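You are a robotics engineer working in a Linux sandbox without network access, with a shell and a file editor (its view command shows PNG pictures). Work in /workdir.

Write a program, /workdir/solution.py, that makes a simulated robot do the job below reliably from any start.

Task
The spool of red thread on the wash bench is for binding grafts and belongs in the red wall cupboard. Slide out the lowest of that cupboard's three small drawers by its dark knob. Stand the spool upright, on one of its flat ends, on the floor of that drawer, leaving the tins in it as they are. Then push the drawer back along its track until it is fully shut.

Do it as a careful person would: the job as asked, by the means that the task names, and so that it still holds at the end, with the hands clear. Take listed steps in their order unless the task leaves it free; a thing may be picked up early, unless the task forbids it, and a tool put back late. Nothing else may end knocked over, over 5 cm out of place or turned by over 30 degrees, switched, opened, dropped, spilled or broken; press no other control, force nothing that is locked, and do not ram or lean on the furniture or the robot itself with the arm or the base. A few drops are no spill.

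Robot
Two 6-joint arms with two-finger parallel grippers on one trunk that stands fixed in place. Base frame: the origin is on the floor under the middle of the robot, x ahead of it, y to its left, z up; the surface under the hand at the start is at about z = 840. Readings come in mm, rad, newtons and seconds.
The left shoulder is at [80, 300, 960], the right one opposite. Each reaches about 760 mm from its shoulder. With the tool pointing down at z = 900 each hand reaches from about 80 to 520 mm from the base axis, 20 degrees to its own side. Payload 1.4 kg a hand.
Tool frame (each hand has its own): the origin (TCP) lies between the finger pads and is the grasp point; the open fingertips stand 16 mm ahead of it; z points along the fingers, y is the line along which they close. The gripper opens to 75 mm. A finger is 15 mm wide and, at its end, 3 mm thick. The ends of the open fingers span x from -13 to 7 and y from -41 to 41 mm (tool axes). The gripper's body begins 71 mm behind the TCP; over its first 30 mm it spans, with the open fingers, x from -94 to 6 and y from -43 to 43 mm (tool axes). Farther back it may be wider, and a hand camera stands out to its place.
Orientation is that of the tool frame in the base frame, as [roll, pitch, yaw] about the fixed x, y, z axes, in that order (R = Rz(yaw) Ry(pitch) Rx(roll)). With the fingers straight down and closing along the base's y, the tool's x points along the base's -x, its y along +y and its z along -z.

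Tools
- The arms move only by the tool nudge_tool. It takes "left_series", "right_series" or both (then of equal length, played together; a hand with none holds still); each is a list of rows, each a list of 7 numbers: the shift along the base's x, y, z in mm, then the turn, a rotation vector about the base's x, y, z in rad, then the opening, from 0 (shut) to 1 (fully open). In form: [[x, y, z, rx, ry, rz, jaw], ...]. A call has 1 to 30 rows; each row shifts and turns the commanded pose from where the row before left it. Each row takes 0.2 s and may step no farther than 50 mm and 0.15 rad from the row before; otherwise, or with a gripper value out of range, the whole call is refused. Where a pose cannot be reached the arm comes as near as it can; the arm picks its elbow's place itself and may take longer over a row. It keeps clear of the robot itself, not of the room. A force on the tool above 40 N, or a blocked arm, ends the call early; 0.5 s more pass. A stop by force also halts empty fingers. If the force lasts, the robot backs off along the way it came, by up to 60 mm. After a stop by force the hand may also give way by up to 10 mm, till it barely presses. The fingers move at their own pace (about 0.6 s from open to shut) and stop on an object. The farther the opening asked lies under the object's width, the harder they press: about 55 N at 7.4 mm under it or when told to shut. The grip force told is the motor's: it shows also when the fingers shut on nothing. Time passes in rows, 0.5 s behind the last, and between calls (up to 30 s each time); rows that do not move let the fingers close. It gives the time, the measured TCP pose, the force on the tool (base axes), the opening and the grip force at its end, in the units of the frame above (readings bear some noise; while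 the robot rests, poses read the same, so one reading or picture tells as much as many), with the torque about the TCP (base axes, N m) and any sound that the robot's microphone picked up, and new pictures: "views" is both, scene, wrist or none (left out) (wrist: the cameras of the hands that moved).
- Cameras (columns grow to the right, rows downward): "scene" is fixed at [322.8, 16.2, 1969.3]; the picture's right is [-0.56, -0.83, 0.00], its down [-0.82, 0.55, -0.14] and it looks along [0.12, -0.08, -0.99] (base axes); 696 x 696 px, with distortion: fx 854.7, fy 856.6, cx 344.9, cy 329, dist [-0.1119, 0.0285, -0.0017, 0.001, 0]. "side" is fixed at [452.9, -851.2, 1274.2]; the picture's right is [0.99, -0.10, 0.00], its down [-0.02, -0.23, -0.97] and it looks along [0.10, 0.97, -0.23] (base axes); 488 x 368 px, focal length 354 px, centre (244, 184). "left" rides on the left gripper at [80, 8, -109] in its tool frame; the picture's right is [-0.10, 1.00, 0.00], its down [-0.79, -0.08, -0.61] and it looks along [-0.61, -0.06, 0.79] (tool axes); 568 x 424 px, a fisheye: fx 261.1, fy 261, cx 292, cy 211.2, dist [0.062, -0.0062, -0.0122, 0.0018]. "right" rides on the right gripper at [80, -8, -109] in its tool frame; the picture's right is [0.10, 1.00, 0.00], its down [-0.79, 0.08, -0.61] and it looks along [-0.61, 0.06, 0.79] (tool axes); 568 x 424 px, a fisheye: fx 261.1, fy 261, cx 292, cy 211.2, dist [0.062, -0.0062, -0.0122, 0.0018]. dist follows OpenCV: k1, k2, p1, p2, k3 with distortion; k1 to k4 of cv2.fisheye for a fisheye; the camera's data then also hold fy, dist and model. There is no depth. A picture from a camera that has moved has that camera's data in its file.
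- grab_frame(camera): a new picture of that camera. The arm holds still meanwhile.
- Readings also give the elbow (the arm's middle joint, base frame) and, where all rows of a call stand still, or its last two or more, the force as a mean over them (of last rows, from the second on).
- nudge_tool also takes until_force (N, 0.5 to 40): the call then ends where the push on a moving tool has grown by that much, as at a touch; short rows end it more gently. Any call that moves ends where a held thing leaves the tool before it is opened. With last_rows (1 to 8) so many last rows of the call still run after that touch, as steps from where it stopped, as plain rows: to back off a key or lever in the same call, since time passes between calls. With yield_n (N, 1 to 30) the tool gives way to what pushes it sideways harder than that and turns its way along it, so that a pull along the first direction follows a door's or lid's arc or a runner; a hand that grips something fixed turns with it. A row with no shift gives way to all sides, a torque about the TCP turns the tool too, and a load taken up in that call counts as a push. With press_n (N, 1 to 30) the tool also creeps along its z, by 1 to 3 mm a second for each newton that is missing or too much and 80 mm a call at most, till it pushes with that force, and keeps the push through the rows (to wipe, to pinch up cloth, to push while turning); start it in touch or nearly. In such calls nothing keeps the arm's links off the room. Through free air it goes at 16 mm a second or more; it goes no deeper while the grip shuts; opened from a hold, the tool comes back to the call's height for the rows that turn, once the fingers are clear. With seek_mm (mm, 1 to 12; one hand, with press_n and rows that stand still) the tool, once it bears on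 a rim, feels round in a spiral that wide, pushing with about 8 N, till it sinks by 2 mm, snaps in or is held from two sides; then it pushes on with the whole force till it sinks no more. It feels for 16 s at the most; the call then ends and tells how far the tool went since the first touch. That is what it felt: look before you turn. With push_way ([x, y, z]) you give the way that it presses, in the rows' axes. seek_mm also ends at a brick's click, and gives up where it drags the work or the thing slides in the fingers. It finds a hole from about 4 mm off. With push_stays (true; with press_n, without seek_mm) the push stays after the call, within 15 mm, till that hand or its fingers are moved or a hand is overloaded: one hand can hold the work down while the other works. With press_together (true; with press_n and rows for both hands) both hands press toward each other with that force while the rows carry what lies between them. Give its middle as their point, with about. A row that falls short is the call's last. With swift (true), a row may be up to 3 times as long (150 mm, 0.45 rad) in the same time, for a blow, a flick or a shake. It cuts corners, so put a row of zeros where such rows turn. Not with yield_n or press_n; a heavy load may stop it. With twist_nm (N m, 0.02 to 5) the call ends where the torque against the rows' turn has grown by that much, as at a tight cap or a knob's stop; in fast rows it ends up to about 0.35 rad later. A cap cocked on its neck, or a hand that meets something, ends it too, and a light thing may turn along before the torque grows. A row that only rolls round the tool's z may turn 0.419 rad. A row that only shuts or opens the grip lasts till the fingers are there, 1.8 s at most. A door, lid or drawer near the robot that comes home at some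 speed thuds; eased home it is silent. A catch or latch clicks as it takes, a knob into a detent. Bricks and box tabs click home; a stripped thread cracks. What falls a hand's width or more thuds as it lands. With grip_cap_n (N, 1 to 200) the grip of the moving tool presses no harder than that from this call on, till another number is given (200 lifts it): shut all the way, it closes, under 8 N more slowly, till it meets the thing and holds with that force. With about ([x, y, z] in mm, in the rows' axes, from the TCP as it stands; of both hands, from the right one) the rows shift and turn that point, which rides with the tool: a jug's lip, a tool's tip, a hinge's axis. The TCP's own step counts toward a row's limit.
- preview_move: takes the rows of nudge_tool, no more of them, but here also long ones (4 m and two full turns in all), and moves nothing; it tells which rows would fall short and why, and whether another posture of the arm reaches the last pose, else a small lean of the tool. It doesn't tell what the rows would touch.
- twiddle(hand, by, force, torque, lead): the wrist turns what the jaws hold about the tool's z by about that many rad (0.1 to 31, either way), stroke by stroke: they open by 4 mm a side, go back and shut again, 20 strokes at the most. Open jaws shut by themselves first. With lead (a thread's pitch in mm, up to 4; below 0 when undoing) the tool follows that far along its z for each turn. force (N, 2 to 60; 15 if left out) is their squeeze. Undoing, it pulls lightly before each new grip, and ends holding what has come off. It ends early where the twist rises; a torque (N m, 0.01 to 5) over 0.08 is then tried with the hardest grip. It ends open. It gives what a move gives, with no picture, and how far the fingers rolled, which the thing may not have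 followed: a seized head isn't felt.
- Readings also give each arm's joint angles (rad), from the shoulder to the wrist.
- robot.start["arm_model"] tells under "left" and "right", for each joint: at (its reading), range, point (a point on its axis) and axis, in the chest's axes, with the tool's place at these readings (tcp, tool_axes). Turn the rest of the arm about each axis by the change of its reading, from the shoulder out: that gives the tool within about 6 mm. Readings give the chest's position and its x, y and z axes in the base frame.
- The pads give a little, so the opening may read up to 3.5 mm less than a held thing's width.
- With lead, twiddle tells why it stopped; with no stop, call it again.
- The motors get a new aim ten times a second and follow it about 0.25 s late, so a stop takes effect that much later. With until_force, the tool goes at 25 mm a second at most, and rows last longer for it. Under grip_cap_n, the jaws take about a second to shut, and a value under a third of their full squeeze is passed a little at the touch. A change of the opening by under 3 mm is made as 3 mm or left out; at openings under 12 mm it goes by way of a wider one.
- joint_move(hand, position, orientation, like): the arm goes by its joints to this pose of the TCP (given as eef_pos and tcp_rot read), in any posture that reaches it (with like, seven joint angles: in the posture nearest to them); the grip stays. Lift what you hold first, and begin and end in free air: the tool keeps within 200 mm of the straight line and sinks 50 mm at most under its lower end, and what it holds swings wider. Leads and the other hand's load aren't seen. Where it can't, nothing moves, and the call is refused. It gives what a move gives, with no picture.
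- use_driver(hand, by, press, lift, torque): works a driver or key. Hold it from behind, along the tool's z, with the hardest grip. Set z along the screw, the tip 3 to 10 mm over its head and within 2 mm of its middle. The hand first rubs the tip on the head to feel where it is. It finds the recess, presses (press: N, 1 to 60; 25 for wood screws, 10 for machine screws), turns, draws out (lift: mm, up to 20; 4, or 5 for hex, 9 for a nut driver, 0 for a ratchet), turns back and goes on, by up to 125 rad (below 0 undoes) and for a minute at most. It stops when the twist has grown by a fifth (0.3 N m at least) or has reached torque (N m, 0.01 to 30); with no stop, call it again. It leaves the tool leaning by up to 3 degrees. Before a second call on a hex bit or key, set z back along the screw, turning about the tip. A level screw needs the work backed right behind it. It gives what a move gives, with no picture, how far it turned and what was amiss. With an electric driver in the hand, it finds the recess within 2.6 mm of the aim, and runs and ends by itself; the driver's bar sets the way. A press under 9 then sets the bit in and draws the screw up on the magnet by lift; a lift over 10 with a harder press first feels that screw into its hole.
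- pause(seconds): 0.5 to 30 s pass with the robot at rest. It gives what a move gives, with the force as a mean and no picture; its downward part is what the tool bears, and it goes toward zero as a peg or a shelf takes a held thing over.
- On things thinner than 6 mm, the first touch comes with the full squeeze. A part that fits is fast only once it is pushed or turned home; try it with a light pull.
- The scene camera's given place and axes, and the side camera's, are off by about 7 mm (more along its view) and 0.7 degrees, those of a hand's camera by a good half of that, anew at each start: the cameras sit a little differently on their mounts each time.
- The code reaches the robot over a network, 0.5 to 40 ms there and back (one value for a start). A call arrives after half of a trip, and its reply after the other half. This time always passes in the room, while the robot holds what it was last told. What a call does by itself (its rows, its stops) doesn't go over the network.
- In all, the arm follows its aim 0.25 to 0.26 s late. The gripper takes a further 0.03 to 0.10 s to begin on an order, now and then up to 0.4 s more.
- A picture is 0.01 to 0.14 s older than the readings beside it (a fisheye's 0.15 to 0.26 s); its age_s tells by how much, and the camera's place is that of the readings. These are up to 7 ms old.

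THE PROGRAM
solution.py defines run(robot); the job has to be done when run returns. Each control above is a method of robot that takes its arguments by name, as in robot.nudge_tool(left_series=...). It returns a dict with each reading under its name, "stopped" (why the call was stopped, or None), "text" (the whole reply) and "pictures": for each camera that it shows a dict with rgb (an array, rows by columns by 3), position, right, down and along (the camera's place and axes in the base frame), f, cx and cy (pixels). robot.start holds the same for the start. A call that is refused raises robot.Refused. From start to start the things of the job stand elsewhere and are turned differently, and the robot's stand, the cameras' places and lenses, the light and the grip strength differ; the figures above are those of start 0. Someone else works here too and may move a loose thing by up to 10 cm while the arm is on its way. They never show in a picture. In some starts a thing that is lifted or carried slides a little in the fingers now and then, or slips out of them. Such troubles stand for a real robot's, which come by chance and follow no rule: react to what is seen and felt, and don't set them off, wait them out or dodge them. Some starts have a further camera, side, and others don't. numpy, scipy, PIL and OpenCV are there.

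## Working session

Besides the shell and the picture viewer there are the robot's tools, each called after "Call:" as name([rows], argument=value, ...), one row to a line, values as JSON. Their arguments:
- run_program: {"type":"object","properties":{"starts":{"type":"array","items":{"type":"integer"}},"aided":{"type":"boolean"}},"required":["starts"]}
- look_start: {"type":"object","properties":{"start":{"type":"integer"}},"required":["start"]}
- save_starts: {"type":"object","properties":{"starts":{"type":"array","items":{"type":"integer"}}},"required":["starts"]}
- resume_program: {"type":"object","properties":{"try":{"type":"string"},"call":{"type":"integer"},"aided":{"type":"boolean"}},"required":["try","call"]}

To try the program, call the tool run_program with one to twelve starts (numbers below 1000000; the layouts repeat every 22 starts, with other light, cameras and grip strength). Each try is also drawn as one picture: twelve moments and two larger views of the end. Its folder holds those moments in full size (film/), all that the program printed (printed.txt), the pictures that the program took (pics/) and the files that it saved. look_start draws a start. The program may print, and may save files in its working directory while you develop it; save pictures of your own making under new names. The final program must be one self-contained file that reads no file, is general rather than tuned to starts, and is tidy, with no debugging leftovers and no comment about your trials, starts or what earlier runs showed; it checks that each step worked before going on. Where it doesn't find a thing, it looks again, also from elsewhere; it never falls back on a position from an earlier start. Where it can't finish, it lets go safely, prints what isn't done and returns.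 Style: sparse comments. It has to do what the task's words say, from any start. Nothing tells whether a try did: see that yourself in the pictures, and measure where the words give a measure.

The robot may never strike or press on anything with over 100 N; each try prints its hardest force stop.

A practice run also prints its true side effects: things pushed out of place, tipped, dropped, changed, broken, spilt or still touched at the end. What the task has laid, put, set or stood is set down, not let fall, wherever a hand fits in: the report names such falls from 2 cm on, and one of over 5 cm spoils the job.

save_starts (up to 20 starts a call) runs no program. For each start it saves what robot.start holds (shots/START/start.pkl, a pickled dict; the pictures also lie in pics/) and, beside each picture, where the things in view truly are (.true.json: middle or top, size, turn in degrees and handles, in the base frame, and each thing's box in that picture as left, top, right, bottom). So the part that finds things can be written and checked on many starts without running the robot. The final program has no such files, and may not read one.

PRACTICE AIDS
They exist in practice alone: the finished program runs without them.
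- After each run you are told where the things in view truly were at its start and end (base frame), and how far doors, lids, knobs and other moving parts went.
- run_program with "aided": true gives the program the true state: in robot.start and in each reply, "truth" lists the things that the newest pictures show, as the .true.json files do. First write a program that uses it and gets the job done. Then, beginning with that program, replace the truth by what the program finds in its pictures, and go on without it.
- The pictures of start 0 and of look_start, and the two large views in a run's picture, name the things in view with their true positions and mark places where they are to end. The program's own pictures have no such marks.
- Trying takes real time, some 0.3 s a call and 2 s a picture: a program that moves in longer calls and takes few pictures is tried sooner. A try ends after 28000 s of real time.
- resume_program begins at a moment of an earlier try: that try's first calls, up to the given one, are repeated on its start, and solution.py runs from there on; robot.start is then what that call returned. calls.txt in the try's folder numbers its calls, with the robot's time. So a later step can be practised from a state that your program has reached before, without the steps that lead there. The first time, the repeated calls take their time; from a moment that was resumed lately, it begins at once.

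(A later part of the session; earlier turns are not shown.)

```bash
cd /workdir && cat src/10_base.py src/20_vision.py
```

```text
"""Puts the spool of red thread into the lowest drawer of the red wall cupboard.

The left hand works the drawer, the right hand carries the spool. The arms' readings are a few millimetres
and degrees off, so each hand corrects them by fitting models of the cupboard or the spool to its pictures.
Lengths are in mm, angles in rad.
"""
import contextlib
import itertools
import math

import cv2
import numpy as np
from scipy.interpolate import interp1d
from scipy.ndimage import binary_opening, map_coordinates
from scipy.spatial import cKDTree
from scipy.spatial.transform import Rotation, Slerp

AHEAD, LEFT, UP = np.eye(3)
DEG = math.pi / 180
LEVEL = np.array([[0.0, 0.0, 1.0], [0.0, 1.0, 0.0], [-1.0, 0.0, 0.0]])

# The cupboard's frame: origin at the tip of the lowest knob when shut, x into the cupboard, z up.
TRAVEL = 158.0
PITCH = 88.5
KNOB = np.array([7.6, 11.0, 11.0])
FACE, PANEL_BACK, PANEL_HALF, PANEL_LOW, PANEL_TOP = 24.0, 36.0, 168.0, -29.0, 55.5
LABEL_HALF, LABEL_LOW, LABEL_TOP = 35.2, 23.7, 48.1
SEAM = 57.3
FLOOR, WALL_IN, WALL_OUT, WALL_TOP = -18.0, 151.0, 159.0, 42.0
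KNOB_HEIGHT, BENCH_EDGE = 317.0, -200.0

SPOOL_HALF, SPOOL_RADIUS = 22.0, 15.7
THREAD_HALF, THREAD_RADIUS = 17.85, 13.75
SOAP_HEIGHT = 18.0

FULL_GAP, KNOB_GAP, RELEASE_GAP = 75.0, 56.0, 48.0
FULL_SPAN = 516.3
START_HEIGHT = 44.5
# In a good grip the spool's axis crosses the fingers' lower edge at CROSSING (tool axes), BITE under its top.
CROSSING, BITE = np.array([7.0, 0.0, 4.0]), 13.0


class Failed(Exception):
    """A step could not be done."""


class Stopped(Failed):
    """The robot ended a move early."""


def unit(v):
    v = np.asarray(v, float)
    return v / (np.linalg.norm(v, axis=-1, keepdims=True) + 1e-12)


def rot(vector):
    return Rotation.from_rotvec(vector).as_matrix()


def rotvec(matrix):
    return Rotation.from_matrix(matrix).as_rotvec()


def aim(heading, tilt, roll=0.0):
    """Tool axes with the fingers tilted from straight down toward a heading."""
    return rot(heading * UP) @ rot(-tilt * LEFT) @ np.diag([-1.0, 1.0, -1.0]) @ rot(roll * UP)


def grid(*ranges):
    return np.array(list(itertools.product(*ranges)), float)


def box_distance(points, low, high):
    d = np.maximum(np.asarray(low) - points, points - np.asarray(high))
    return np.linalg.norm(np.maximum(d, 0), axis=-1) + np.minimum(d.max(-1), 0)


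class View:
    """A picture with its lens and its place."""

    def __init__(self, picture):
        self.rgb = cv2.GaussianBlur(np.asarray(picture["rgb"], np.float32), (0, 0), 0.6)
        self.size = np.array(self.rgb.shape[1::-1])
        self.p = np.array(picture["position"], float)
        self.R = rot(rotvec(np.array([picture[k] for k in ("right", "down", "along")], float).T))
        self.f = np.array([picture["f"], picture.get("fy", picture["f"])], float)
        self.c = np.array([picture["cx"], picture["cy"]], float)
        self.fisheye = picture.get("model") == "fisheye"
        self.dist = np.array(picture.get("dist", np.zeros(5)), float)
        self.clear = np.ones(self.rgb.shape[:2], np.uint8)
        r, g, b = np.moveaxis(cv2.GaussianBlur(self.rgb, (0, 0), 0.8) + 6, -1, 0)
        self.red, self.blue = np.log(r / g), np.log(b / g)

    def pixels(self, local):
        x, y, z = np.moveaxis(np.asarray(local, float), -1, 0)
        if self.fisheye:
            r = np.hypot(x, y) + 1e-9
            a = np.minimum(np.arctan2(r, z), 1.4)
            k = a * np.polyval(np.r_[self.dist[::-1], 1], a * a) / r
            u, v = x * k, y * k
        else:
            k1, k2, p1, p2, k3 = self.dist
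            z = np.maximum(z, 1.0)
            x, y = np.clip(x / z, -1.2, 1.2), np.clip(y / z, -1.2, 1.2)
            s = x * x + y * y
            k = 1 + s * (k1 + s * (k2 + s * k3))
            u = x * k + 2 * p1 * x * y + p2 * (s + 2 * x * x)
            v = y * k + p1 * (s + 2 * y * y) + 2 * p2 * x * y
        return np.stack([u, v], -1) * self.f + self.c

    def project(self, points):
        return self.pixels((np.asarray(points, float) - self.p) @ self.R)

    def rays(self, pixels):
        n = (np.asarray(pixels, float) - self.c) / self.f
        if self.fisheye:
            r = np.linalg.norm(n, axis=-1, keepdims=True) + 1e-9
            a = np.minimum(r, 1.4)
            for _ in range(8):
                a = np.minimum(r / np.polyval(np.r_[self.dist[::-1], 1], a * a), 1.4)
            return np.concatenate([n / r * np.sin(a), np.cos(a)], -1) @ self.R.T
        flat = cv2.undistortPoints(n.reshape(-1, 1, 2), np.eye(3), self.dist).reshape(n.shape)
        return unit(np.concatenate([flat, np.ones_like(flat[..., :1])], -1)) @ self.R.T

    def at_height(self, pixels, z):
        rays = self.rays(pixels)
        return self.p + rays * (z - self.p[2]) / np.minimum(rays[..., 2:], -1e-3)

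    def shows(self, pixels):
        inside = np.all((pixels > 3) & (pixels < self.size - 4), -1)
        if self.fisheye:
            inside &= np.linalg.norm((pixels - self.c) / self.f, axis=-1) < 1.08
        u, v = np.moveaxis(np.clip(pixels, 0, self.size - 1).astype(int), -1, 0)
        return inside & (self.clear[v, u] > 0)

    def cover(self, points, margin=7):
        """Marks the picture of a convex body as hidden."""
        hull = cv2.convexHull(np.round(self.project(points)).astype(np.int32))
        cv2.fillConvexPoly(self.clear, hull, 0)
        cv2.polylines(self.clear, [hull], True, 0, margin)

    def move(self, shift, turn):
        self.p, self.R = self.p + shift, rot(turn) @ self.R


def sample(image, pixels, order=1):
    flat = np.reshape(pixels, (-1, 2))
    return map_coordinates(image, flat[:, ::-1].T, order=order, mode="nearest").reshape(pixels.shape[:-1])


def find_edges(image, at, normal, reach, dark_line):
    """Searches along the normals for the best rise or dark line; gives its offsets and contrasts."""
    steps = np.arange(-reach - 3, reach + 3.01, 0.5)
    along = normal[:, ::-1] * [1, -1]
    line = at[:, None] + steps[:, None] * normal[:, None]
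    profile = np.mean([sample(image, line + k * along[:, None]) for k in (-1, 0, 1)], 0)
    shifted = [profile[:, k:len(steps) - 12 + k] for k in range(13)]
    if dark_line:
        rise, level = np.minimum(shifted[0], shifted[12]) - shifted[6], np.maximum(shifted[0], shifted[12])
    else:
        rise, level = shifted[7] + shifted[8] - shifted[5] - shifted[4], shifted[8] + shifted[4]
    steps = steps[6:-6]
    best = np.argmax(rise * (1 - 0.4 * (steps / reach) ** 2), 1)
    rows, inner = np.arange(len(at)), np.clip(best, 1, len(steps) - 2)
    a, b, c = (rise[rows, inner + k] for k in (-1, 0, 1))
    offset = steps[inner] + 0.5 * np.clip(0.5 * (a - c) / np.minimum(a - 2 * b + c, -1e-6), -1, 1)
    return offset, np.where(best == inner, b / (np.abs(level[rows, inner]) + 10), 0)


def fit_outline(view, outline, sigma, reaches, guess=None):
    """Fits parameters, expected at 0 +- sigma, so that a model's outline lies on the picture's edges.

    outline(x) lists groups of (image, points, tangents, bright sides, weights) in the camera's frame; a
    group without bright sides is a dark line. Gives the parameters and, for each group, the weight of
    the points that found their edge and of those in view.
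    """
    sigma = np.asarray(sigma, float)
    x = np.zeros(len(sigma)) if guess is None else np.array(guess, float)

    def misses(x):
        return [np.sum((view.pixels(g[1]) - f[0]) * f[1], 1) for g, f in zip(outline(x), found)]

    for reach in reaches:
        found = []
        for image, points, tangents, sides, weights in outline(x):
            at = view.pixels(points)
            normal = unit((view.pixels(points + tangents) - at)[:, ::-1] * [1, -1])
            if sides is not None:
                normal[np.sum(normal * (view.pixels(points + sides) - at), 1) < 0] *= -1
            offset, contrast = find_edges(image, at, normal, reach, sides is None)
            seen = view.shows(at) * weights
            found.append((at + offset[:, None] * normal, normal, seen * np.clip(contrast / 0.08 - 0.4, 0, 1), seen))
        weights, scale = np.concatenate([f[2] for f in found]), 0.3 * reach
        miss = np.concatenate(misses(x))
        J = np.array([np.concatenate(misses(x + d)) - miss for d in np.diag(0.01 * sigma)]).T / 0.01
        step = np.zeros(len(x))
        for _ in range(4):
            w = weights / (1 + ((miss + J @ step) / scale) ** 2) ** 2 / scale ** 2
            step = -np.linalg.solve(J.T @ (w[:, None] * J) + np.eye(len(x)), J.T @ (w * miss) + x / sigma)
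        x = x + sigma * step
    return x, np.array([(np.sum(f[2] * (np.abs(m) < 1.2)), np.sum(f[3])) for f, m in zip(found, misses(x))])


def fit_fingers(view, p, R, gap):
    """How far the hand camera sits from its given place, in tool axes, and how sure that is."""
    outer = np.array([[6, 3.2, 13], [6, 7.1, -10], [6, 15.4, -30], [6, 22.1, -46]])
    inner = np.array([[-11.2, 0, 11], [-20.2, 0, 0], [-29.2, 0, -14], [-38.5, 0, -28]])
    marks = [(np.array([6, y, 16.4]), LEFT, UP) for y in (1.2, 1.5, 1.8)]
    for line, side in ((outer, LEFT), (inner, -LEFT)):
        marks += [(a + t * (b - a), unit(b - a), side) for a, b in zip(line, line[1:]) for t in (0.17, 0.5, 0.83)]
    marks = np.array(marks)
    marks[:, 0, 1] += gap / 2 + 0.7
    points, tangents, sides = np.concatenate([marks, marks * [1, -1, 1]]).swapaxes(0, 1)
    axes, origin = R.T @ view.R, (view.p - p) @ R

    def outline(x):
        return [(view.rgb[..., 0], (points - origin - x) @ axes, tangents @ axes, sides @ axes, 1.0)]

    guesses = grid((-5, 0, 5), (-4, 0, 4), (0,)) @ axes.T
    fits = [fit_outline(view, outline, [4, 4, 4], (8, 6, 4, 2), guess) for guess in guesses]
    shift, ((hit, seen),) = max(fits, key=lambda fit: fit[1][0, 0])
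    return shift, hit / max(seen, 1)


class Cupboard:
    """Where the cupboard is and how far its lowest drawer is out."""

    def __init__(self, origin):
        self.origin, self.out = np.array(origin, float), 0.0

    @property
    def knob(self):
        return self.origin - self.out * AHEAD

    def clearance(self, points):
        """How far points are from the cupboard and its open drawer."""
        points, out = points - self.origin, self.out
        points[..., 1] = np.abs(points[..., 1])
        boxes = [((FACE - out, -1, PANEL_LOW), (PANEL_BACK - out, PANEL_HALF, PANEL_TOP)),
                 ((FACE - out, WALL_IN, PANEL_LOW), (FACE, WALL_OUT, WALL_TOP)),
                 ((FACE, -1, SEAM), (250, 180, 700)), ((FACE, WALL_IN, -50), (250, 180, 700)),
                 ((-out, -11, -11), (FACE - out, 11, 11)), ((0, -11, PITCH - 11), (FACE, 11, 2 * PITCH + 11))]
        return np.min([box_distance(points, *box) for box in boxes], 0)

    @staticmethod
    def per_drawer(points, out):
        return np.concatenate([points + [-out * (i == 0), 0, PITCH * i] for i in range(3)])

    @staticmethod
    def in_sight(points, eye, out):
        """Which points on the drawers' fronts the lowest one doesn't hide."""
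        seen = np.ones(len(points), bool)
        for x in (FACE - out, PANEL_BACK - out):
            t = (x - eye[0]) / np.maximum(points[:, 0] - eye[0], 1e-6)
            _, y, z = (eye + t[:, None] * (points - eye)).T
            seen &= ~((t > 0) & (points[:, 0] > x + 15) & (np.abs(y) < PANEL_HALF + 2) & (z > PANEL_LOW) & (z < PANEL_TOP + 2))
        return seen

    def search(self, view, shifts, turns):
        """The changes of the camera's place that best put pale labels and dark knobs on red fronts."""
        label = [[FACE, y, z] for y in (-27, 27) for z in (30, 42)]
        knob = [[KNOB[0], y, 0] for y in (-4, 4)]
        paint = [[FACE, y, z] for y in (-46, 46) for z in (5, 36)]
        points = self.per_drawer(np.array(label + knob + paint, float), self.out)
        sight = self.in_sight(points, view.p - self.origin, self.out)
        light = np.log(cv2.GaussianBlur(view.rgb, (0, 0), 1.2).mean(2) + 6)
        offsets, ranked = self.origin + points - view.p - shifts[:, None], []
        for turn in turns:
            at = view.pixels(offsets @ (rot(turn) @ view.R))
            red, lit, seen = (a.reshape(-1, 3, 10) for a in
                              (sample(view.red, at, 0), sample(light, at, 0), view.shows(at) & sight))
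            seen_paint = seen[..., 6:] + 1e-3
            red, lit = (np.average(a[..., 6:], -1, seen_paint, keepdims=True) - a for a in (red, lit))
            lit[..., :4] *= -1
            match = np.clip(np.minimum(red / 0.3, lit / 0.25), -0.3, 1) * seen
            score = (match[..., :4].sum(-1) + 2 * match[..., 4:6].sum(-1)).sum(-1)
            ranked += [(score[i], np.r_[shifts[i], turn]) for i in np.argsort(-score)[:12]]
        return [change for _, change in sorted(ranked, key=lambda r: -r[0])]

    def fit(self, view, guess, sigma):
        """Refines a change of the camera's place (shift, turn) and of the drawer's travel."""
        marks = [([FACE, y, z], LEFT, side) for y in np.linspace(-30, 30, 7)
                 for z, side in ((LABEL_LOW, UP), (LABEL_TOP, -UP))]
        marks += [([FACE, s * LABEL_HALF, z], UP, -s * LEFT) for z in np.linspace(28, 44, 5) for s in (-1, 1)]
        label, label_tangents, label_sides = np.array(marks).swapaxes(0, 1)
        seams = np.array([[FACE + 1, y, SEAM + PITCH * i] for y in np.linspace(-155, 155, 20)
                          for i in range(int(self.out > 10), 2)])
        angles = np.arange(14)[:, None] * math.pi / 7
        pale = view.rgb[..., 1:].mean(2)

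        def outline(x):
            eye, R, out = view.p + x[:3] - self.origin, rot(x[3:6]) @ view.R, self.out + x[6]
            labels = self.per_drawer(label, out)
            centres = self.per_drawer(KNOB[0] * AHEAD[None], out)[:, None]
            toward = (eye - centres) / KNOB
            across = unit(np.cross(toward, LEFT + 0.01))
            rim = np.cos(angles) * across + np.sin(angles) * np.cross(unit(toward), across)
            knobs, knob_tangents, knob_sides = (a.reshape(-1, 3) for a in (
                centres + KNOB * rim, unit(KNOB * np.cross(toward, rim)), unit(KNOB * rim)))
            groups = [(pale, labels, np.tile(label_tangents, (3, 1)), np.tile(label_sides, (3, 1))),
                      (view.rgb[..., 0], knobs, knob_tangents, knob_sides),
                      (view.rgb[..., 0], seams, LEFT, None)]
            return [(image, (points - eye) @ R, tangents @ R, None if sides is None else sides @ R,
                     self.in_sight(points, eye, out)) for image, points, tangents, sides in groups]

        return fit_outline(view, outline, sigma, (6, 5, 3, 2, 2), np.r_[guess, 0])

    def best_fit(self, view, shifts, turns, sigma):
        fits = [self.fit(view, guess, sigma) for guess in self.search(view, shifts, turns)[:12:3]]
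        return max(fits, key=lambda fit: fit[1][:, 0].sum())


def spool_outline(centre, axis, eye):
    """Points, tangents and inward sides of the outlines of the red thread and of the pale ends."""
    toward = eye - centre
    height = toward @ axis
    front = unit(toward - height * axis)
    side = np.cross(axis, front)
    away = max(toward @ front, 2 * SPOOL_RADIUS)
    hidden = max(abs(height) - THREAD_HALF, 0) / away * math.sqrt(SPOOL_RADIUS ** 2 - THREAD_RADIUS ** 2)

    def arc(level, radius, angles):
        out = np.cos(angles)[:, None] * front + np.sin(angles)[:, None] * side
        return np.stack([centre + radius * out + level * axis, np.cross(axis, out), 0 * out - np.sign(level) * axis], 1)

    thread, ends, fan = [], [], np.linspace(-1, 1, 9)
    for s in (-1, 1):
        out = THREAD_RADIUS / away * front + s * math.sqrt(1 - (THREAD_RADIUS / away) ** 2) * side
        levels = math.copysign(1, height) * np.linspace(1.5 - THREAD_HALF, max(THREAD_HALF - 2 - hidden, -12), 9)
        thread.append([(centre + THREAD_RADIUS * out + level * axis, axis, -out) for level in levels])
        radius = SPOOL_RADIUS if s * height > THREAD_HALF else THREAD_RADIUS
        thread.append(arc(s * THREAD_HALF, radius, fan * math.asin(0.8 * THREAD_RADIUS / radius)))
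        ends.append(arc(s * SPOOL_HALF, SPOOL_RADIUS, 1.45 * fan + math.pi * (s * height > SPOOL_HALF)))
    return np.concatenate(thread).swapaxes(0, 1), np.concatenate(ends).swapaxes(0, 1)


def fit_spool(view, centre, axis, pivot, spread, lean, guess=(0, 0, 0)):
    """The spool's centre and axis and the share of its outline that matches.

    It is expected within spread of the centre and within lean of the axis, turned about the pivot.
    """
    images = np.clip(view.rgb @ np.float32([1, -1.75, 0.3]) + 40, 0, None), view.rgb[..., 1:].mean(2)

    def place(x):
        return pivot + rot(x[3:]) @ (centre + x[:3] - pivot), rot(x[3:]) @ axis

    def outline(x):
        return [(image, (points - view.p) @ view.R, tangents @ view.R, sides @ view.R, 1.0)
                for image, (points, tangents, sides) in zip(images, spool_outline(*place(x), view.p))]

    sigma = [*spread, lean, lean, lean]
    x, _ = fit_outline(view, lambda x: outline(x)[:1], sigma, (10, 8, 6, 4, 3), [*guess, 0, 0, 0])
    x, ((hit, seen), _) = fit_outline(view, outline, sigma, (4, 3, 3, 2, 2), x)
    return *place(x), hit / max(seen, 24)


def spool_points(centre, axis):
    across = unit(np.cross(axis, [0.02, 1, 0.01]))
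    angles = np.arange(12)[:, None] * math.pi / 6
    rim = SPOOL_RADIUS * (np.cos(angles) * across + np.sin(angles) * np.cross(axis, across))
    return centre + np.concatenate([rim - SPOOL_HALF * axis, rim + SPOOL_HALF * axis])


def thread_blobs(view):
    """Middles and solid angles of the patches as red as the thread."""
    mask = (view.red > 0.85) & (view.red + view.blue > 0.6) & (view.rgb[..., 0] > 18)
    _, _, stats, middles = cv2.connectedComponentsWithStats(mask.astype(np.uint8))
    blobs = []
    for area, middle in zip(stats[1:, 4], middles[1:]):
        if area >= 25:
            ray, right, down = view.rays(middle + [[0, 0], [1, 0], [0, 1]])
            blobs.append((middle, area * np.linalg.norm(np.cross(right - ray, down - ray))))
    return sorted(blobs, key=lambda blob: -blob[1])
```

```bash
cd /workdir && cat src/30_arm.py; cat src/90_dev.py
```

```text
def hand_parts(gap):
    """The two fingers and the gripper's body as point sets in tool axes."""
    profile = ((16, 3, -8), (5, 5, -16), (-10, 7, -27), (-20, 11, -33), (-30, 15.5, -40), (-40, 20, -55),
               (-50, 23, -90), (-62, 24, -94))
    finger = np.array([[x, gap / 2 + y, z] for z, thick, back in profile for x in (7, back) for y in (0, thick)])
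    return finger, finger * [1, -1, 1], grid((6, -20, -94), np.linspace(-43, 43, 5), (-62, -70, -78, -86))


def hand_points(gap):
    """Points on the right hand, its wrist and its camera, in tool axes."""
    wrist = [[-44 + 29 * math.cos(a), 29 * math.sin(a), z] for a in (-1.5, -0.7, 0, 0.7, 1.5) for z in range(-190, -80, 20)]
    stalk = grid(range(-15, 80, 8), (-12, 4), (-127, -118))
    camera = [89, -9, -121] + 12.5 * grid((-1, 0, 1), (-1, 1), (-1, 0, 1)) @ rot(-0.66 * LEFT).T
    return np.concatenate([*hand_parts(gap), wrist, stalk, camera])


class Arm:
    """One arm. Its poses are the true ones as far as known: the readings with bias and twist applied."""

    def __init__(self, robot, side):
        self.robot, self.side = robot, side
        self.base = np.array([60.0, 300.0 if side == "left" else -300.0, robot.start["chest position"][2]])
        self.bias, self.twist = np.zeros(3), np.eye(3)
        self.read(robot.start)
        self.command, self.trim = (self.read_p, self.read_R), np.zeros(6)
        self.jaw = min(self.gap / FULL_GAP, 1.0)
        view = View(robot.start["pictures"][side])
        self.given_mount = (view.p - self.read_p) @ self.read_R
        self.mounts = []
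        self.calibrate(view)

    def read(self, reply):
        self.read_p = np.array(reply[self.side + "_eef_pos"], float)
        self.read_R = Rotation.from_euler("xyz", reply[self.side + "_tcp_rot"]).as_matrix()
        self.gap = reply[self.side + "_finger_gap"]
        self.force = np.array(reply[self.side + "_contact_force"], float)

    @property
    def p(self):
        return self.read_p + self.bias

    @property
    def R(self):
        return self.twist @ self.read_R

    @property
    def mount(self):
        return self.given_mount + (np.median(self.mounts, 0) if self.mounts else 0)

    def calibrate(self, view):
        if self.gap > 50:
            shift, share = fit_fingers(view, self.read_p, self.read_R, self.gap)
            if share > 0.7:
                self.mounts.append(shift)

    def look(self):
        view = View(self.robot.grab_frame(camera=self.side)["pictures"][self.side])
        self.calibrate(view)
        view.p, view.R = self.p + self.R @ self.mount, self.twist @ view.R
        for part in hand_parts(self.gap):
            view.cover(self.p + part @ self.R.T)
        return view

    def correct(self, shift, turn):
        """Takes over a change of the camera's place."""
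        eye = self.p + self.R @ self.mount + shift
        self.twist = rot(turn) @ self.twist
        self.bias = eye - self.R @ self.mount - self.read_p

    def wrist(self, p, R):
        """For tool poses as read: the line from the shoulder to the wrist, and the way of the next link."""
        centre = p - R @ [44, 0, 166.5] - self.base
        outward = unit(centre * [1, 1, 0])
        normal = np.cross(UP, outward)
        link = unit(R[..., 2] - np.sum(R[..., 2] * normal, -1, keepdims=True) * normal)
        return centre - 74 * link - 20 * outward, link

    def span(self, p, R):
        return np.linalg.norm(self.wrist(p - self.bias, self.twist.T @ R)[0], axis=-1)

    def posture(self, p, R):
        """Elbow and wrist for a tool pose, and the room left to the joints' limits in mm."""
        R = self.twist.T @ R
        wrist, link = self.wrist(p - self.bias, R)
        outward = unit(wrist * [1, 1, 0])
        normal = np.cross(UP, outward)
        span, slope = np.linalg.norm(wrist), math.atan2(wrist @ outward, wrist[2])
        upper = slope - math.acos(np.clip((span ** 2 + 264 ** 2 - 252.3 ** 2) / (2 * 264 * span), -1, 1))
        elbow = 264 * (math.sin(upper) * outward + math.cos(upper) * UP)
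        forearm = wrist - elbow
        bend = math.atan2(np.cross(forearm, link) @ normal, forearm @ link) - 0.24
        roll = math.acos(np.clip(R[:, 0] @ np.cross(normal, link), -1, 1))
        slack = min(1.536 - abs(bend), 1.53 - abs(math.asin(R[:, 2] @ normal)), 2.06 - roll)
        shoulder = self.base + 20 * outward + self.bias
        return shoulder + elbow, shoulder + wrist, min(FULL_SPAN - span, span - 200, 100 * slack)

    def send(self, rows):
        for first in range(0, len(rows), 30):
            series = [[*map(float, row), float(self.jaw)] for row in rows[first:first + 30]]
            reply = self.robot.nudge_tool(**{self.side + "_series": series})
            self.read(reply)
            if reply["stopped"]:
                self.command, self.trim = (self.read_p, self.read_R), np.zeros(6)
                raise Stopped(reply["stopped"])

    def move(self, *poses, pace=30.0, rigid=False):
        """Goes smoothly through poses, at most pace mm a row.

        A rigid move keeps the elbow still: near full stretch, friction makes the hand jerk when it bends.
        """
        points, turns = [self.command[0]], [self.command[1]]
        for p, R in poses:
            p, R = p - self.bias + self.trim[:3], rot(self.trim[3:]) @ self.twist.T @ R
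            if rigid:
                line = self.wrist(p, R)[0]
                p = p - line + unit(line) * np.linalg.norm(self.wrist(*self.command)[0])
            points.append(p)
            turns.append(R)
        turns = Rotation.from_matrix(turns)
        lengths = np.maximum(np.linalg.norm(np.diff(points, axis=0), axis=1),
                             300 * (turns[1:] * turns[:-1].inv()).magnitude())
        marks = np.r_[0, np.cumsum(lengths + 1e-3)]
        t = np.linspace(0, 1, math.ceil(1.5 * marks[-1] / pace) + 1)
        along = np.minimum(marks[-1] * t * t * (3 - 2 * t), marks[-1])
        path, axes = interp1d(marks, points, axis=0)(along), Slerp(marks, turns)(along)
        rows = np.c_[np.diff(path, axis=0), (axes[1:] * axes[:-1].inv()).as_rotvec()]
        self.command = points[-1], turns[-1].as_matrix()
        self.send([*rows, np.zeros(6)])

    def travel(self, *poses):
        self.trim = np.zeros(6)
        self.move(*poses)

    def step(self, p, R, pace, rigid=False, tolerance=0.0):
        """Moves, then leads the command by what the soft joints leave over; tells whether that is in tolerance."""
        self.move((p, R), pace=pace, rigid=rigid)
        miss = np.r_[p - self.p, rotvec(R @ self.R.T)]
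        if rigid:
            outward = unit(self.wrist(*self.command)[0])
            miss[:3] -= (miss[:3] @ outward) * outward
        if max(np.linalg.norm(miss[:3]), 100 * np.linalg.norm(miss[3:])) < tolerance:
            return True
        limit = np.repeat([18, 4 * DEG], 3)
        self.trim = np.clip(self.trim + 0.7 * miss, -limit, limit)
        return False

    def settle(self, p, R, tolerance=2.0, pace=12.0, rigid=False):
        for _ in range(7):
            if self.step(p, R, pace, rigid, tolerance):
                return

    def lower(self, p, R):
        """Sinks from just above a pose until what the hand holds stands, or to a little under that pose."""
        stalls = 0
        for depth in np.arange(-6, 16, 2):
            before = self.p[2]
            self.move((p - depth * UP, R), pace=2, rigid=True)
            stalls = stalls + 1 if before - self.p[2] < 0.8 and self.p[2] < p[2] + 5 else 0
            if stalls == 2 or self.p[2] < p[2] - 6:
                return

    def grip(self, gap):
        self.jaw = gap / FULL_GAP
        self.send(np.zeros((4, 6)))


# ---- development harness
import pickle as _pk, time as _time
np.set_printoptions(precision=1, suppress=True, linewidth=200)
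_LOG, _FITS, _T = [], [], [0.0]
_OUT = open("dev.txt", "w") if __name__ != "solution_check" else None
def _say(*a):
    print("%.0f" % _T[0], *a, file=_OUT, flush=True)
class _Proxy:
    def __init__(s, r): s.r = r; s.start = r.start; s.Refused = r.Refused; _LOG.append(("start", {}, r.start))
    def __getattr__(s, name):
        def f(**k):
            o = getattr(s.r, name)(**k); _LOG.append((name, k, o)); _T[0] = o.get("time_s", _T[0])
            if name == "nudge_tool":
                side = "left" if "left_series" in k else "right"
                extra = o["text"].split("\n")
                known = ("time_s", "left_", "right_", "chest", "truth", "left joints", "right joints")
                extra = [l for l in extra if not l.startswith(known)]
                _say("  #%d" % (len(_LOG) - 1), side[0], len(k[side + "_series"]), "p", o[side + "_eef_pos"], "F", o[side + "_contact_force"], "gap", o[side + "_finger_gap"], o["stopped"] or "", [e[:200] for e in extra if e.strip() not in ("done","")])
            else:
                sp = [(t["centre"], t.get("tilt")) for t in o.get("truth", []) if t["name"] == "thread spool"]
                dr = [t["now"] for t in o.get("truth", []) if t["name"] == "grafting drawer" and "now" in t]
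                _say("  #%d" % (len(_LOG) - 1), name, k, sp, dr)
            return o
        return f
def _fmt(v):
    if isinstance(v, np.ndarray):
        if v.shape == (3, 3) and np.abs(v).max() < 1.01: return "R(h%.0f t%.0f r%.0f)" % (math.degrees(math.atan2(v[1, 2], v[0, 2])), math.degrees(math.acos(-v[2, 2])), math.degrees(math.atan2(v[2, 1], -v[2, 0])))
        return str(v).replace("\n", "") if v.size < 10 else str(v.shape)
    if isinstance(v, (tuple, list)): return "(" + ", ".join(_fmt(u) for u in v) + ")"
    if isinstance(v, float): return "%.2f" % v
    return str(v) if isinstance(v, (bool, int, str, type(None), np.bool_)) else ""
def _wrap(owner, name, after=None):
    f = getattr(owner, name) if not isinstance(owner, dict) else owner[name]
    def g(*a, **k):
        r = f(*a, **k); _say(name, "->", _fmt(r) if name != "plan_descent" else "", after(a, r) if after else ""); return r
    if isinstance(owner, dict): owner[name] = g
    else: setattr(owner, name, g)
def _arm(a): return "%s bias %s twist %s mount %s" % (a.side, a.bias, np.degrees(rotvec(a.twist)), a.mount - a.given_mount)
_fo = fit_outline
def fit_outline(view, outline, sigma, reaches, guess=None):
    r = _fo(view, outline, sigma, reaches, guess)
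    if len(sigma) > 3: _FITS.append((len(_LOG) - 1, len(sigma), r[1], [(view.pixels(g[1]), view.shows(view.pixels(g[1])) * g[4]) for g in outline(r[0])]))
    return r
_wrap(Cupboard, "best_fit", lambda a, r: "turn %s" % np.degrees(r[0][3:6]))
_wrap(Job, "register", lambda a, r: _arm(a[1]) + " out %.1f origin %s" % (a[0].cupboard.out, a[0].cupboard.origin))
_wrap(Job, "spot_spool", lambda a, r: _arm(a[0].right))
_wrap(globals(), "fit_spool", lambda a, r: "lean %s" % np.degrees(r[1][:2]))
_wrap(Job, "check_hold", lambda a, r: "%s axis tilt %.1f roll %.1f" % (a[0].held[0], math.degrees(math.atan2(-a[0].held[1][0], -a[0].held[1][2])), math.degrees(a[0].held[1][1])) if a[0].held else "")
_wrap(Job, "plan_grip")
_wrap(Job, "spool_stands")
_wrap(Job, "close_in")
_wrap(Job, "put_back")
_fi = Failed.__init__
Failed.__init__ = lambda s, *a: (_say("RAISED", type(s).__name__, *a), _fi(s, *a))[1]
_wrap(Job, "choose_lane", lambda a, r: a[0].lane)
_wrap(Job, "plan_descent", lambda a, r: "t%.1f " % math.degrees(math.acos(-r[-1][1][2, 2])) + " ".join("%s r%.0f s%.0f" % ((p - a[0].cupboard.origin).round(), a[0].cupboard.clearance(p + hand_points(48) @ R.T).min(), a[0].right.posture(p, R)[2]) for p, R in r[::3]))
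_wrap(Arm, "step", lambda a, r: "miss %s %s" % (a[0].p - a[1], np.degrees(rotvec(a[0].R @ a[2].T))))
_wrap(Arm, "lower", lambda a, r: "miss %s %s" % (a[0].p - a[1], np.degrees(rotvec(a[0].R @ a[2].T))))
_run = run
def run(robot):
    try:
        _run(_Proxy(robot))
    except Exception:
        import traceback; _say(traceback.format_exc()); print("CRASH", traceback.format_exc()[-300:])
    finally:
        _pk.dump((_LOG, _FITS), open("log.pkl", "wb"))
```

```bash
cd /workdir && cat src/40_job.py
```

```text
class Job:
    def __init__(self, robot):
        self.robot = robot
        self.left, self.right = Arm(robot, "left"), Arm(robot, "right")
        self.bench = self.right.p[2] - START_HEIGHT
        self.cupboard = Cupboard([620, 0, self.bench + KNOB_HEIGHT])
        self.left_rest = np.array([390, 200, self.bench + 250]), aim(-0.4, 1.3)
        self.right_rest = np.array([400, -330, self.bench + 190]), aim(0, 38 * DEG)
        self.lane = self.held = self.site = None
        self.trail = []

    def overhead(self, spread=24):
        """A scene picture placed by the cupboard, and the shift of the camera that this took."""
        for _ in range(2):
            view = View(self.robot.grab_frame(camera="scene")["pictures"]["scene"])
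            steps = np.arange(-spread, spread + 1, 3)
            sigma = [spread, spread, 12, 0.008, 0.008, 0.008, 0.01 + 0.02 * self.cupboard.out]
            x, found = self.cupboard.best_fit(view, grid(steps, steps, (-15, 0, 15)), [np.zeros(3)], sigma)
            if found[0, 0] > 25:
                view.move(x[:3], x[3:6])
                return view, x[:3]
        return None, np.zeros(3)

    def register(self, arm, view, spread=4.0, lean=1.2 * DEG, play=0.01):
        """Corrects an arm and the drawer's travel by a picture of the cupboard; tells whether it was seen."""
        steps = np.linspace(-4, 4, 2 * int(spread ** 0.5 * 3) + 1) * spread
        shifts = grid((-spread, 0, spread), steps, steps)
        turns = [k * lean * view.R[:, 2] for k in (-1, 0, 1)]
        x, found = self.cupboard.best_fit(view, shifts, turns, [spread] * 3 + [lean] * 3 + [play])
        hit, seen = found.sum(0)
        if found[0, 0] < 15 or hit < 0.55 * seen:
            return False
        arm.correct(x[:3], x[3:6])
        self.cupboard.out += x[6]
        return True

    def find_cupboard(self):
        left, cupboard = self.left, self.cupboard
        left.travel((left.p + [-20, 0, 90], left.R), self.left_rest)
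        self.right.travel((self.right.p + 90 * UP, self.right.R), self.right_rest)
        cupboard.origin[:2] -= self.overhead(120)[1][:2]
        for aside, spread in ((0, 15), (50, 30), (-40, 40)):
            left.travel((cupboard.origin + [-170, aside, 0], LEVEL))
            if self.register(left, left.look(), spread, 4 * DEG):
                shared = left.bias * [0.5, 0.5, 0]
                cupboard.origin, left.bias = cupboard.origin - shared, left.bias - shared
                return
        raise Failed("the red cupboard was not found")

    def face_knob(self, play):
        """Brings the left hand before the knob and measures from there."""
        for back, aside in ((55, 0), (75, 25), (90, -15)):
            self.left.settle(self.cupboard.knob + [-back, aside, 0], LEVEL, tolerance=5, pace=25)
            if self.register(self.left, self.left.look(), 7, 2 * DEG, play):
                return
        raise Failed("the lowest knob was not seen")

    def take_knob(self, play):
        left = self.left
        for _ in range(3):
            left.jaw = KNOB_GAP / FULL_GAP
            self.face_knob(play)
            left.settle(self.cupboard.knob - 22 * AHEAD, LEVEL)
            self.register(left, left.look())
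            left.settle(self.cupboard.knob + 3 * AHEAD, LEVEL, pace=8)
            left.grip(0)
            if 17 < left.gap < 25:
                return
            left.grip(KNOB_GAP)
        raise Failed("the knob could not be gripped")

    def slide_drawer(self, goal, play):
        """Leads the drawer by its knob to an end of its track, then lets go and measures where it is."""
        left, cupboard = self.left, self.cupboard
        self.take_knob(play)
        way = math.copysign(1, cupboard.out - goal) * AHEAD
        start, R = left.p, left.R
        left.trim = np.r_[left.command[0] - left.read_p, rotvec(left.command[1] @ left.read_R.T)]
        length, ordered, done, stalls = abs(goal - cupboard.out), 0.0, 0.0, 0
        with contextlib.suppress(Stopped):
            while stalls < 3 and ordered < length + 60:
                ordered += max(length - done - 12, 3.5)
                left.move((start + ordered * way, R), pace=9 if length - done > 20 else 1.0)
                done, before = (left.p - start) @ way, done
                stalls = stalls + 1 if done - before < 1.3 and done > length - 8 else 0
        cupboard.out = float(np.clip(cupboard.out - (left.p - start)[0], 0, TRAVEL))
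        left.travel((left.p, left.R))
        left.grip(KNOB_GAP)
        self.face_knob(6)

    def open_drawer(self):
        for attempt in range(3):
            self.slide_drawer(TRAVEL, 6 if attempt else 0.01)
            if self.cupboard.out > TRAVEL - 6:
                self.left.travel(self.left_rest)
                return
        raise Failed("the drawer did not come out")

    def shut_drawer(self):
        for _ in range(3):
            self.slide_drawer(0, 4)
            if self.cupboard.out < 2:
                self.left.travel(self.left_rest)
                return
        raise Failed("the drawer is not fully shut")

    def choose_lane(self):
        """Finds the strip of the drawer's floor that is farthest from the green tins and from the sides."""
        view, _ = self.overhead()
        if view is None:
            raise Failed("the open drawer was not seen")
        xs, ys = np.arange(-100, -20, 3), np.arange(-140, 141, 2)
        red = sample(view.red, view.project(self.cupboard.origin + grid(xs, ys, (FLOOR + 15,)))).reshape(len(xs), -1)
        green = red < np.percentile(red, 80, axis=1, keepdims=True) - 0.3
        taken = np.r_[-WALL_IN, ys[green.mean(0) > 0.25], WALL_IN]
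        widest = np.argmax(np.diff(taken))
        if taken[widest + 1] - taken[widest] < 75:
            raise Failed("there is no free place in the drawer")
        self.lane = min(taken[widest:widest + 2].mean(), taken[widest] + 60)

    def guess_spool(self, view):
        """Rough centres of what may be the spool, by its size in the picture and its height on the bench."""
        for middle, size in thread_blobs(view)[:4]:
            ray = view.rays(middle)
            by_size = math.sqrt(4 * THREAD_HALF * THREAD_RADIUS * max(math.hypot(*ray[:2]) ** 2, 0.3) / size)
            drop = view.p[2] - self.bench - SPOOL_HALF
            doubt = 14 + 0.05 * by_size
            miss = drop + ray[2] * by_size
            gain = -ray[2] * (0.12 * by_size) ** 2 / ((0.12 * by_size * ray[2]) ** 2 + doubt ** 2)
            centre = view.p + (by_size + gain * miss + 0.5 * THREAD_RADIUS) * ray
            if by_size < 900 and abs(miss) < 3 * doubt + 0.35 * abs(drop):
                yield centre

    def spot_spool(self, view):
        """The centre of the spool where it stands on the bench, if the picture shows it.

        Since the spool is upright and its height known, this also corrects the arm and the picture.
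        """
        arm = self.right
        for guess in self.guess_spool(view):
            level = np.r_[guess[:2], self.bench + SPOOL_HALF]
            centre, axis, share = fit_spool(view, level, UP, arm.p, (60, 60, 10), 3 * DEG, guess - level)
            if share > 0.75:
                turn = np.cross(axis, UP)
                upright = arm.p + rot(turn) @ (centre - arm.p)
                upright[2] = self.bench + SPOOL_HALF
                shift = upright + rot(turn) @ (view.p - centre) - view.p
                arm.correct(shift, turn)
                view.move(shift, turn)
                return upright
        return None

    def clutter(self, view, centre):
        """Offsets from the spool of places on the bench that hold something pale, such as soap, or are unseen."""
        ys = np.arange(-200, self.cupboard.origin[1] + BENCH_EDGE - centre[1], 4)
        offsets = grid(np.arange(-200, 30, 4), ys, (15 - SPOOL_HALF,))
        at = view.project(centre + offsets)
        seen, tint = view.shows(at), sample(view.blue - view.red, at)
        taken = np.where(seen, tint > np.median(tint[seen]) + 0.4, np.linalg.norm(offsets, axis=1) > 60)
        return offsets[binary_opening(taken.reshape(-1, len(ys)), iterations=2).ravel(), :2]

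    def overlook(self, target):
        """A pose beside the cupboard from which the right hand sees a place on the bench and its surroundings."""
        x, y, _ = self.cupboard.origin
        p = np.array([np.clip(target[0] - 145, 340, min(x - 10, 595)), min(y - 285, target[1]), self.bench + 125])
        p[1] = max(p[1], y - 310 - max(x - 60 - p[0], 0))
        return p, aim(math.atan2(target[1] - p[1], target[0] - p[0] + 140), 32 * DEG)

    def find_spool(self):
        arm = self.right
        p, R = self.right_rest
        for pose in ((p, R), (p - 30 * UP, aim(0, 8 * DEG)), (p + [30, -90, 0], aim(0.4, 35 * DEG)),
                     (p + [0, -40, 0], aim(-0.6, 30 * DEG))):
            arm.travel(pose)
            for guess in list(self.guess_spool(arm.look()))[:2]:
                for _ in range(2):
                    arm.travel(self.overlook(guess))
                    view = arm.look()
                    centre = self.spot_spool(view)
                    if centre is None:
                        break
                    if np.linalg.norm(self.overlook(centre)[0] - self.overlook(guess)[0]) < 35:
                        return centre, self.clutter(view, centre)
                    guess = centre
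        raise Failed("the spool was not found")

    def plan_grip(self, centre, clutter, least_slack):
        """The grip on the spool's top that keeps clear of everything and is nearest the wanted tilt.

        Gives the hand's axes and its offsets from the spool: at the grip, above it, and clear of the cupboard.
        """
        arm, hand, tree = self.right, hand_points(FULL_GAP), cKDTree(np.r_[centre[:2] + clutter, [[0, 0]]])
        motors = grid((-140, -112, -84), (-28, 0, 28), (-195, -166, -137))
        best_tilt = math.acos(-self.plan_descent()[-1][1][2, 2])
        options = grid(np.arange(-60, 61, 4), np.arange(36, 76, 2), (-10, 0, 10), (0, 4, 8))
        costs = (options[:, 1] - best_tilt / DEG) ** 2 / 30 + np.abs(options) @ [0.12, 0, 0.7, 2]
        best, plan = math.inf, None
        for cost, (*angles, shy) in sorted(zip(costs, map(tuple, options))):
            if cost > best:
                break
            R = aim(*np.radians(angles))
            p = centre + (SPOOL_HALF - BITE + 0.6 * shy) * UP - R @ (CROSSING + shy * UP)
            if arm.span(p, R) > FULL_SPAN - least_slack:
                continue
            elbow, wrist, slack = arm.posture(p, R)
            points = p + hand @ R.T
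            height = points[:, 2] - self.bench
            off_bench = np.maximum(height, points[:, 1] - self.cupboard.origin[1] - BENCH_EDGE - 15)
            off_clutter = np.maximum(height - SOAP_HEIGHT, tree.query(points[:, :2])[0] - 6)
            room = min(off_bench.min(), off_clutter.min())
            if room < 4 or slack < least_slack:
                continue
            lift = max(30, 30 - height.min())
            back = -unit(R[:, 2] * [1, 1, 0])
            above = lift * UP + np.clip(arm.span(p + lift * UP, R) - arm.span(p, R), 0, 15) * back
            clear = above + 25 * UP + 28 * back - 30 * LEFT
            swept = np.r_[np.linspace(0 * above, above, 3), np.linspace(above, clear, 5)][:, None]
            headroom = min(self.cupboard.clearance(p + motors @ R.T + swept).min(),
                           self.cupboard.clearance(np.linspace(elbow + 50 * UP, wrist, 8) + swept).min() - 38)
            cost += 4 * max(11 - room, 0) + 3 * max(8 - slack, 0) + max(50 - headroom, 0) ** 2 / 60
            if headroom > 6 and cost < best:
                best, plan = cost, (R, p - centre + [0 * above, above, clear])
        if plan is None:
            raise Failed("there is no room to grip the spool")
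        return plan

    def check_hold(self, view):
        """Measures where the spool sits in the hand; tells whether it is there."""
        arm, (centre, axis) = self.right, self.held
        if arm.gap < 20:
            self.held = None
            return False
        centre, axis, share = fit_spool(view, arm.p + arm.R @ centre, arm.R @ axis, arm.p, (5, 5, 5), 6 * DEG)
        if share > 0.6:
            self.held = (centre - arm.p) @ arm.R, axis @ arm.R
        view.cover(spool_points(arm.p + arm.R @ self.held[0], arm.R @ self.held[1]))
        return True

    def back_out(self):
        """Takes the right hand out through the poses by which it came."""
        while self.trail:
            p, R, rigid = self.trail[-1]
            self.right.step(p, R, 8 if rigid else 22, rigid)
            self.trail.pop()

    def close_in(self, centre, clutter):
        """Brings the open fingers round the spool; tells whether it was still there and they got to it."""
        arm = self.right
        R, (grip, above, clear) = self.plan_grip(centre, clutter, -15)
        arm.travel((centre + clear, R))
        for attempt in range(5):
            seen = self.spot_spool(arm.look())
            if seen is None or np.linalg.norm(seen - centre) > 25:
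                return False
            centre = seen
            if attempt == 0 or arm.posture(centre + grip, R)[2] < 1:
                R, (grip, above, clear) = self.plan_grip(centre, clutter, 1)
            elif np.linalg.norm(centre + above - arm.p) < 4:
                break
            self.trail = [(centre + clear, R, False)]
            arm.settle(centre + above, R, 3)
        self.trail.append((centre + above, R, True))
        for offset in (0.35 * above + 0.65 * grip, grip, grip):
            if np.linalg.norm(centre + offset - arm.p) > 2.5:
                arm.settle(centre + offset, R, rigid=True)
                if (arm.p + arm.R @ arm.mount)[2] > self.bench + 10:
                    seen = self.spot_spool(arm.look())
                    if seen is None or np.linalg.norm(seen - centre) > 12:
                        return False
                    centre = seen
        self.site = centre, R, (grip, above, clear), arm.bias, arm.twist
        return ((centre + (SPOOL_HALF - 4) * UP - arm.p) @ arm.R)[2] < 13 and np.linalg.norm(centre + grip - arm.p) < 9

    def pick_spool(self):
        """Tells whether the spool is in the hand and lifted."""
        arm = self.right
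        arm.jaw = 1.0
        if self.close_in(*self.find_spool()):
            arm.grip(0)
            if 24 < arm.gap < 35:
                self.held = (self.site[0] - arm.p) @ arm.R * [1, 0, 1], unit(arm.R[2] * [1, 0, 1])
            else:
                arm.grip(FULL_GAP)
        self.back_out()
        return self.held is not None and self.check_hold(arm.look())

    def put_back(self):
        """Stands the spool on the bench where it was taken from."""
        arm = self.right
        centre, R, (grip, above, clear), arm.bias, arm.twist = self.site
        p = centre + grip
        p[2] = max(p[2], self.bench - (spool_points(*self.held) @ R[2]).min())
        arm.travel((np.r_[self.right_rest[0][:2], arm.p[2]], arm.R), self.right_rest, (centre + clear, R))
        self.trail = [(centre + clear, R, False), (centre + above, R, True)]
        arm.settle(centre + above, R, 4)
        arm.settle(p + 10 * UP, R, 3, rigid=True)
        arm.lower(p, R)
        arm.grip(FULL_GAP)
        self.held = None
        self.back_out()

    def plan_descent(self, slacks=(8, 16, 30, 50)):
        """Poses that lower the spool to the drawer's floor with the elbow kept still.

        The camera hangs below the hand, so the drawer's front has to pass between it and the gripper's body.
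        """
        arm, cupboard, heights = self.right, self.cupboard, np.arange(90, -1, -10)
        plans = []
        for tilt in np.arange(54, 79, 0.5) * DEG:
            axes = np.array([aim(0, tilt + 0.15 * DEG * height) for height in heights])
            up = axes[-1][2]
            centre, axis = self.held or (CROSSING - (SPOOL_HALF - BITE) * up, up)
            spool = spool_points(centre, axis)
            points = np.r_[hand_points(RELEASE_GAP), spool] @ axes.swapaxes(1, 2)
            for slack in slacks:
                path = cupboard.origin + grid((-35,), (self.lane,), FLOOR - (spool @ up).min() + heights)
                for _ in range(3):
                    path[:, 0] -= (arm.span(path, axes) - FULL_SPAN + slack) / 0.8
                if -80 < path[-1, 0] - cupboard.origin[0] < 0:
                    room = cupboard.clearance(path[:, None] + points).min()
                    lean = math.acos(min(axis @ up, 1)) / DEG
                    plans.append((min(room, 12) - lean ** 2 / 100, room, list(zip(path, axes))))
        _, room, poses = max(plans, key=lambda plan: plan[0], default=(0, -1, None))
        if room < 0:
            raise Failed("there is no room for the hand in the drawer")
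        return poses

    def place_spool(self):
        """Carries the spool into the drawer and lets go once it stands on the floor."""
        arm, origin, R = self.right, self.cupboard.origin, aim(0, 86 * DEG)
        beside, over = origin + [-150, -285, 150], origin + [-130, self.lane, 150]
        self.plan_descent()
        arm.travel((np.r_[beside[:2], max(self.bench + 170, arm.p[2])], R), (beside, R))
        self.trail = [(beside, R, False), (over, R, False)]
        for stage, (spread, lean) in enumerate(((12, 3 * DEG), (4, 1.2 * DEG), (2.5, 0.7 * DEG))):
            pose = self.plan_descent()[0] if stage == 2 else (over + stage * np.array([35, 0, -15]), R)
            arm.settle(*pose, tolerance=6 - stage, pace=20)
            view = arm.look()
            if not self.check_hold(view):
                return
            if not self.register(arm, view, spread, lean, 3 - stage) and stage == 1:
                raise Failed("the open drawer was not seen")
        poses = self.plan_descent([FULL_SPAN - arm.span(arm.p, arm.R)])
        for before, pose in zip(poses, poses[1:-1]):
            self.trail.append((*before, True))
            arm.step(*pose, pace=6, rigid=True)
        self.trail.append((*poses[-2], True))
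        arm.lower(*poses[-1])
        arm.grip(RELEASE_GAP)
        self.held = None

    def spool_stands(self):
        """Whether the scene camera shows the spool's round, pale top in the drawer."""
        view, _ = self.overhead()
        if view is None:
            return False
        tops = self.cupboard.origin + grid(np.arange(-105, 10, 2), np.arange(-135, 136, 2), (FLOOR + 2 * SPOOL_HALF,))
        ring = np.array([rot(k * math.pi / 8 * UP)[0] for k in range(16)])
        light = np.log(view.rgb[..., 1] + 6)
        inside, outside = (sample(light, view.project(tops[:, None] + (SPOOL_RADIUS + d) * ring)) for d in (-4, 4))
        return np.sort(inside - outside, 1)[:, 2].max() > 0.25

    def stow_spool(self):
        arm, trouble = self.right, "it could not be gripped"
        for _ in range(8):
            try:
                if self.held is not None or self.pick_spool():
                    self.place_spool()
                self.back_out()
            except Failed as reason:
                trouble = reason
                self.back_out()
                if arm.gap < 20:
                    self.held = None
                if self.held is not None and not isinstance(reason, Stopped):
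                    self.put_back()
            if self.held is None:
                arm.travel(self.right_rest)
                if self.site is not None and self.spool_stands():
                    return
        raise Failed(f"the spool does not stand in the drawer ({trouble})")

    def run(self):
        self.find_cupboard()
        self.open_drawer()
        self.choose_lane()
        self.stow_spool()
        self.shut_drawer()


def run(robot):
    try:
        Job(robot).run()
        print("Done: the spool stands in the lowest drawer, and the drawer is shut.")
    except Failed as reason:
        print("Not done:", reason)
```

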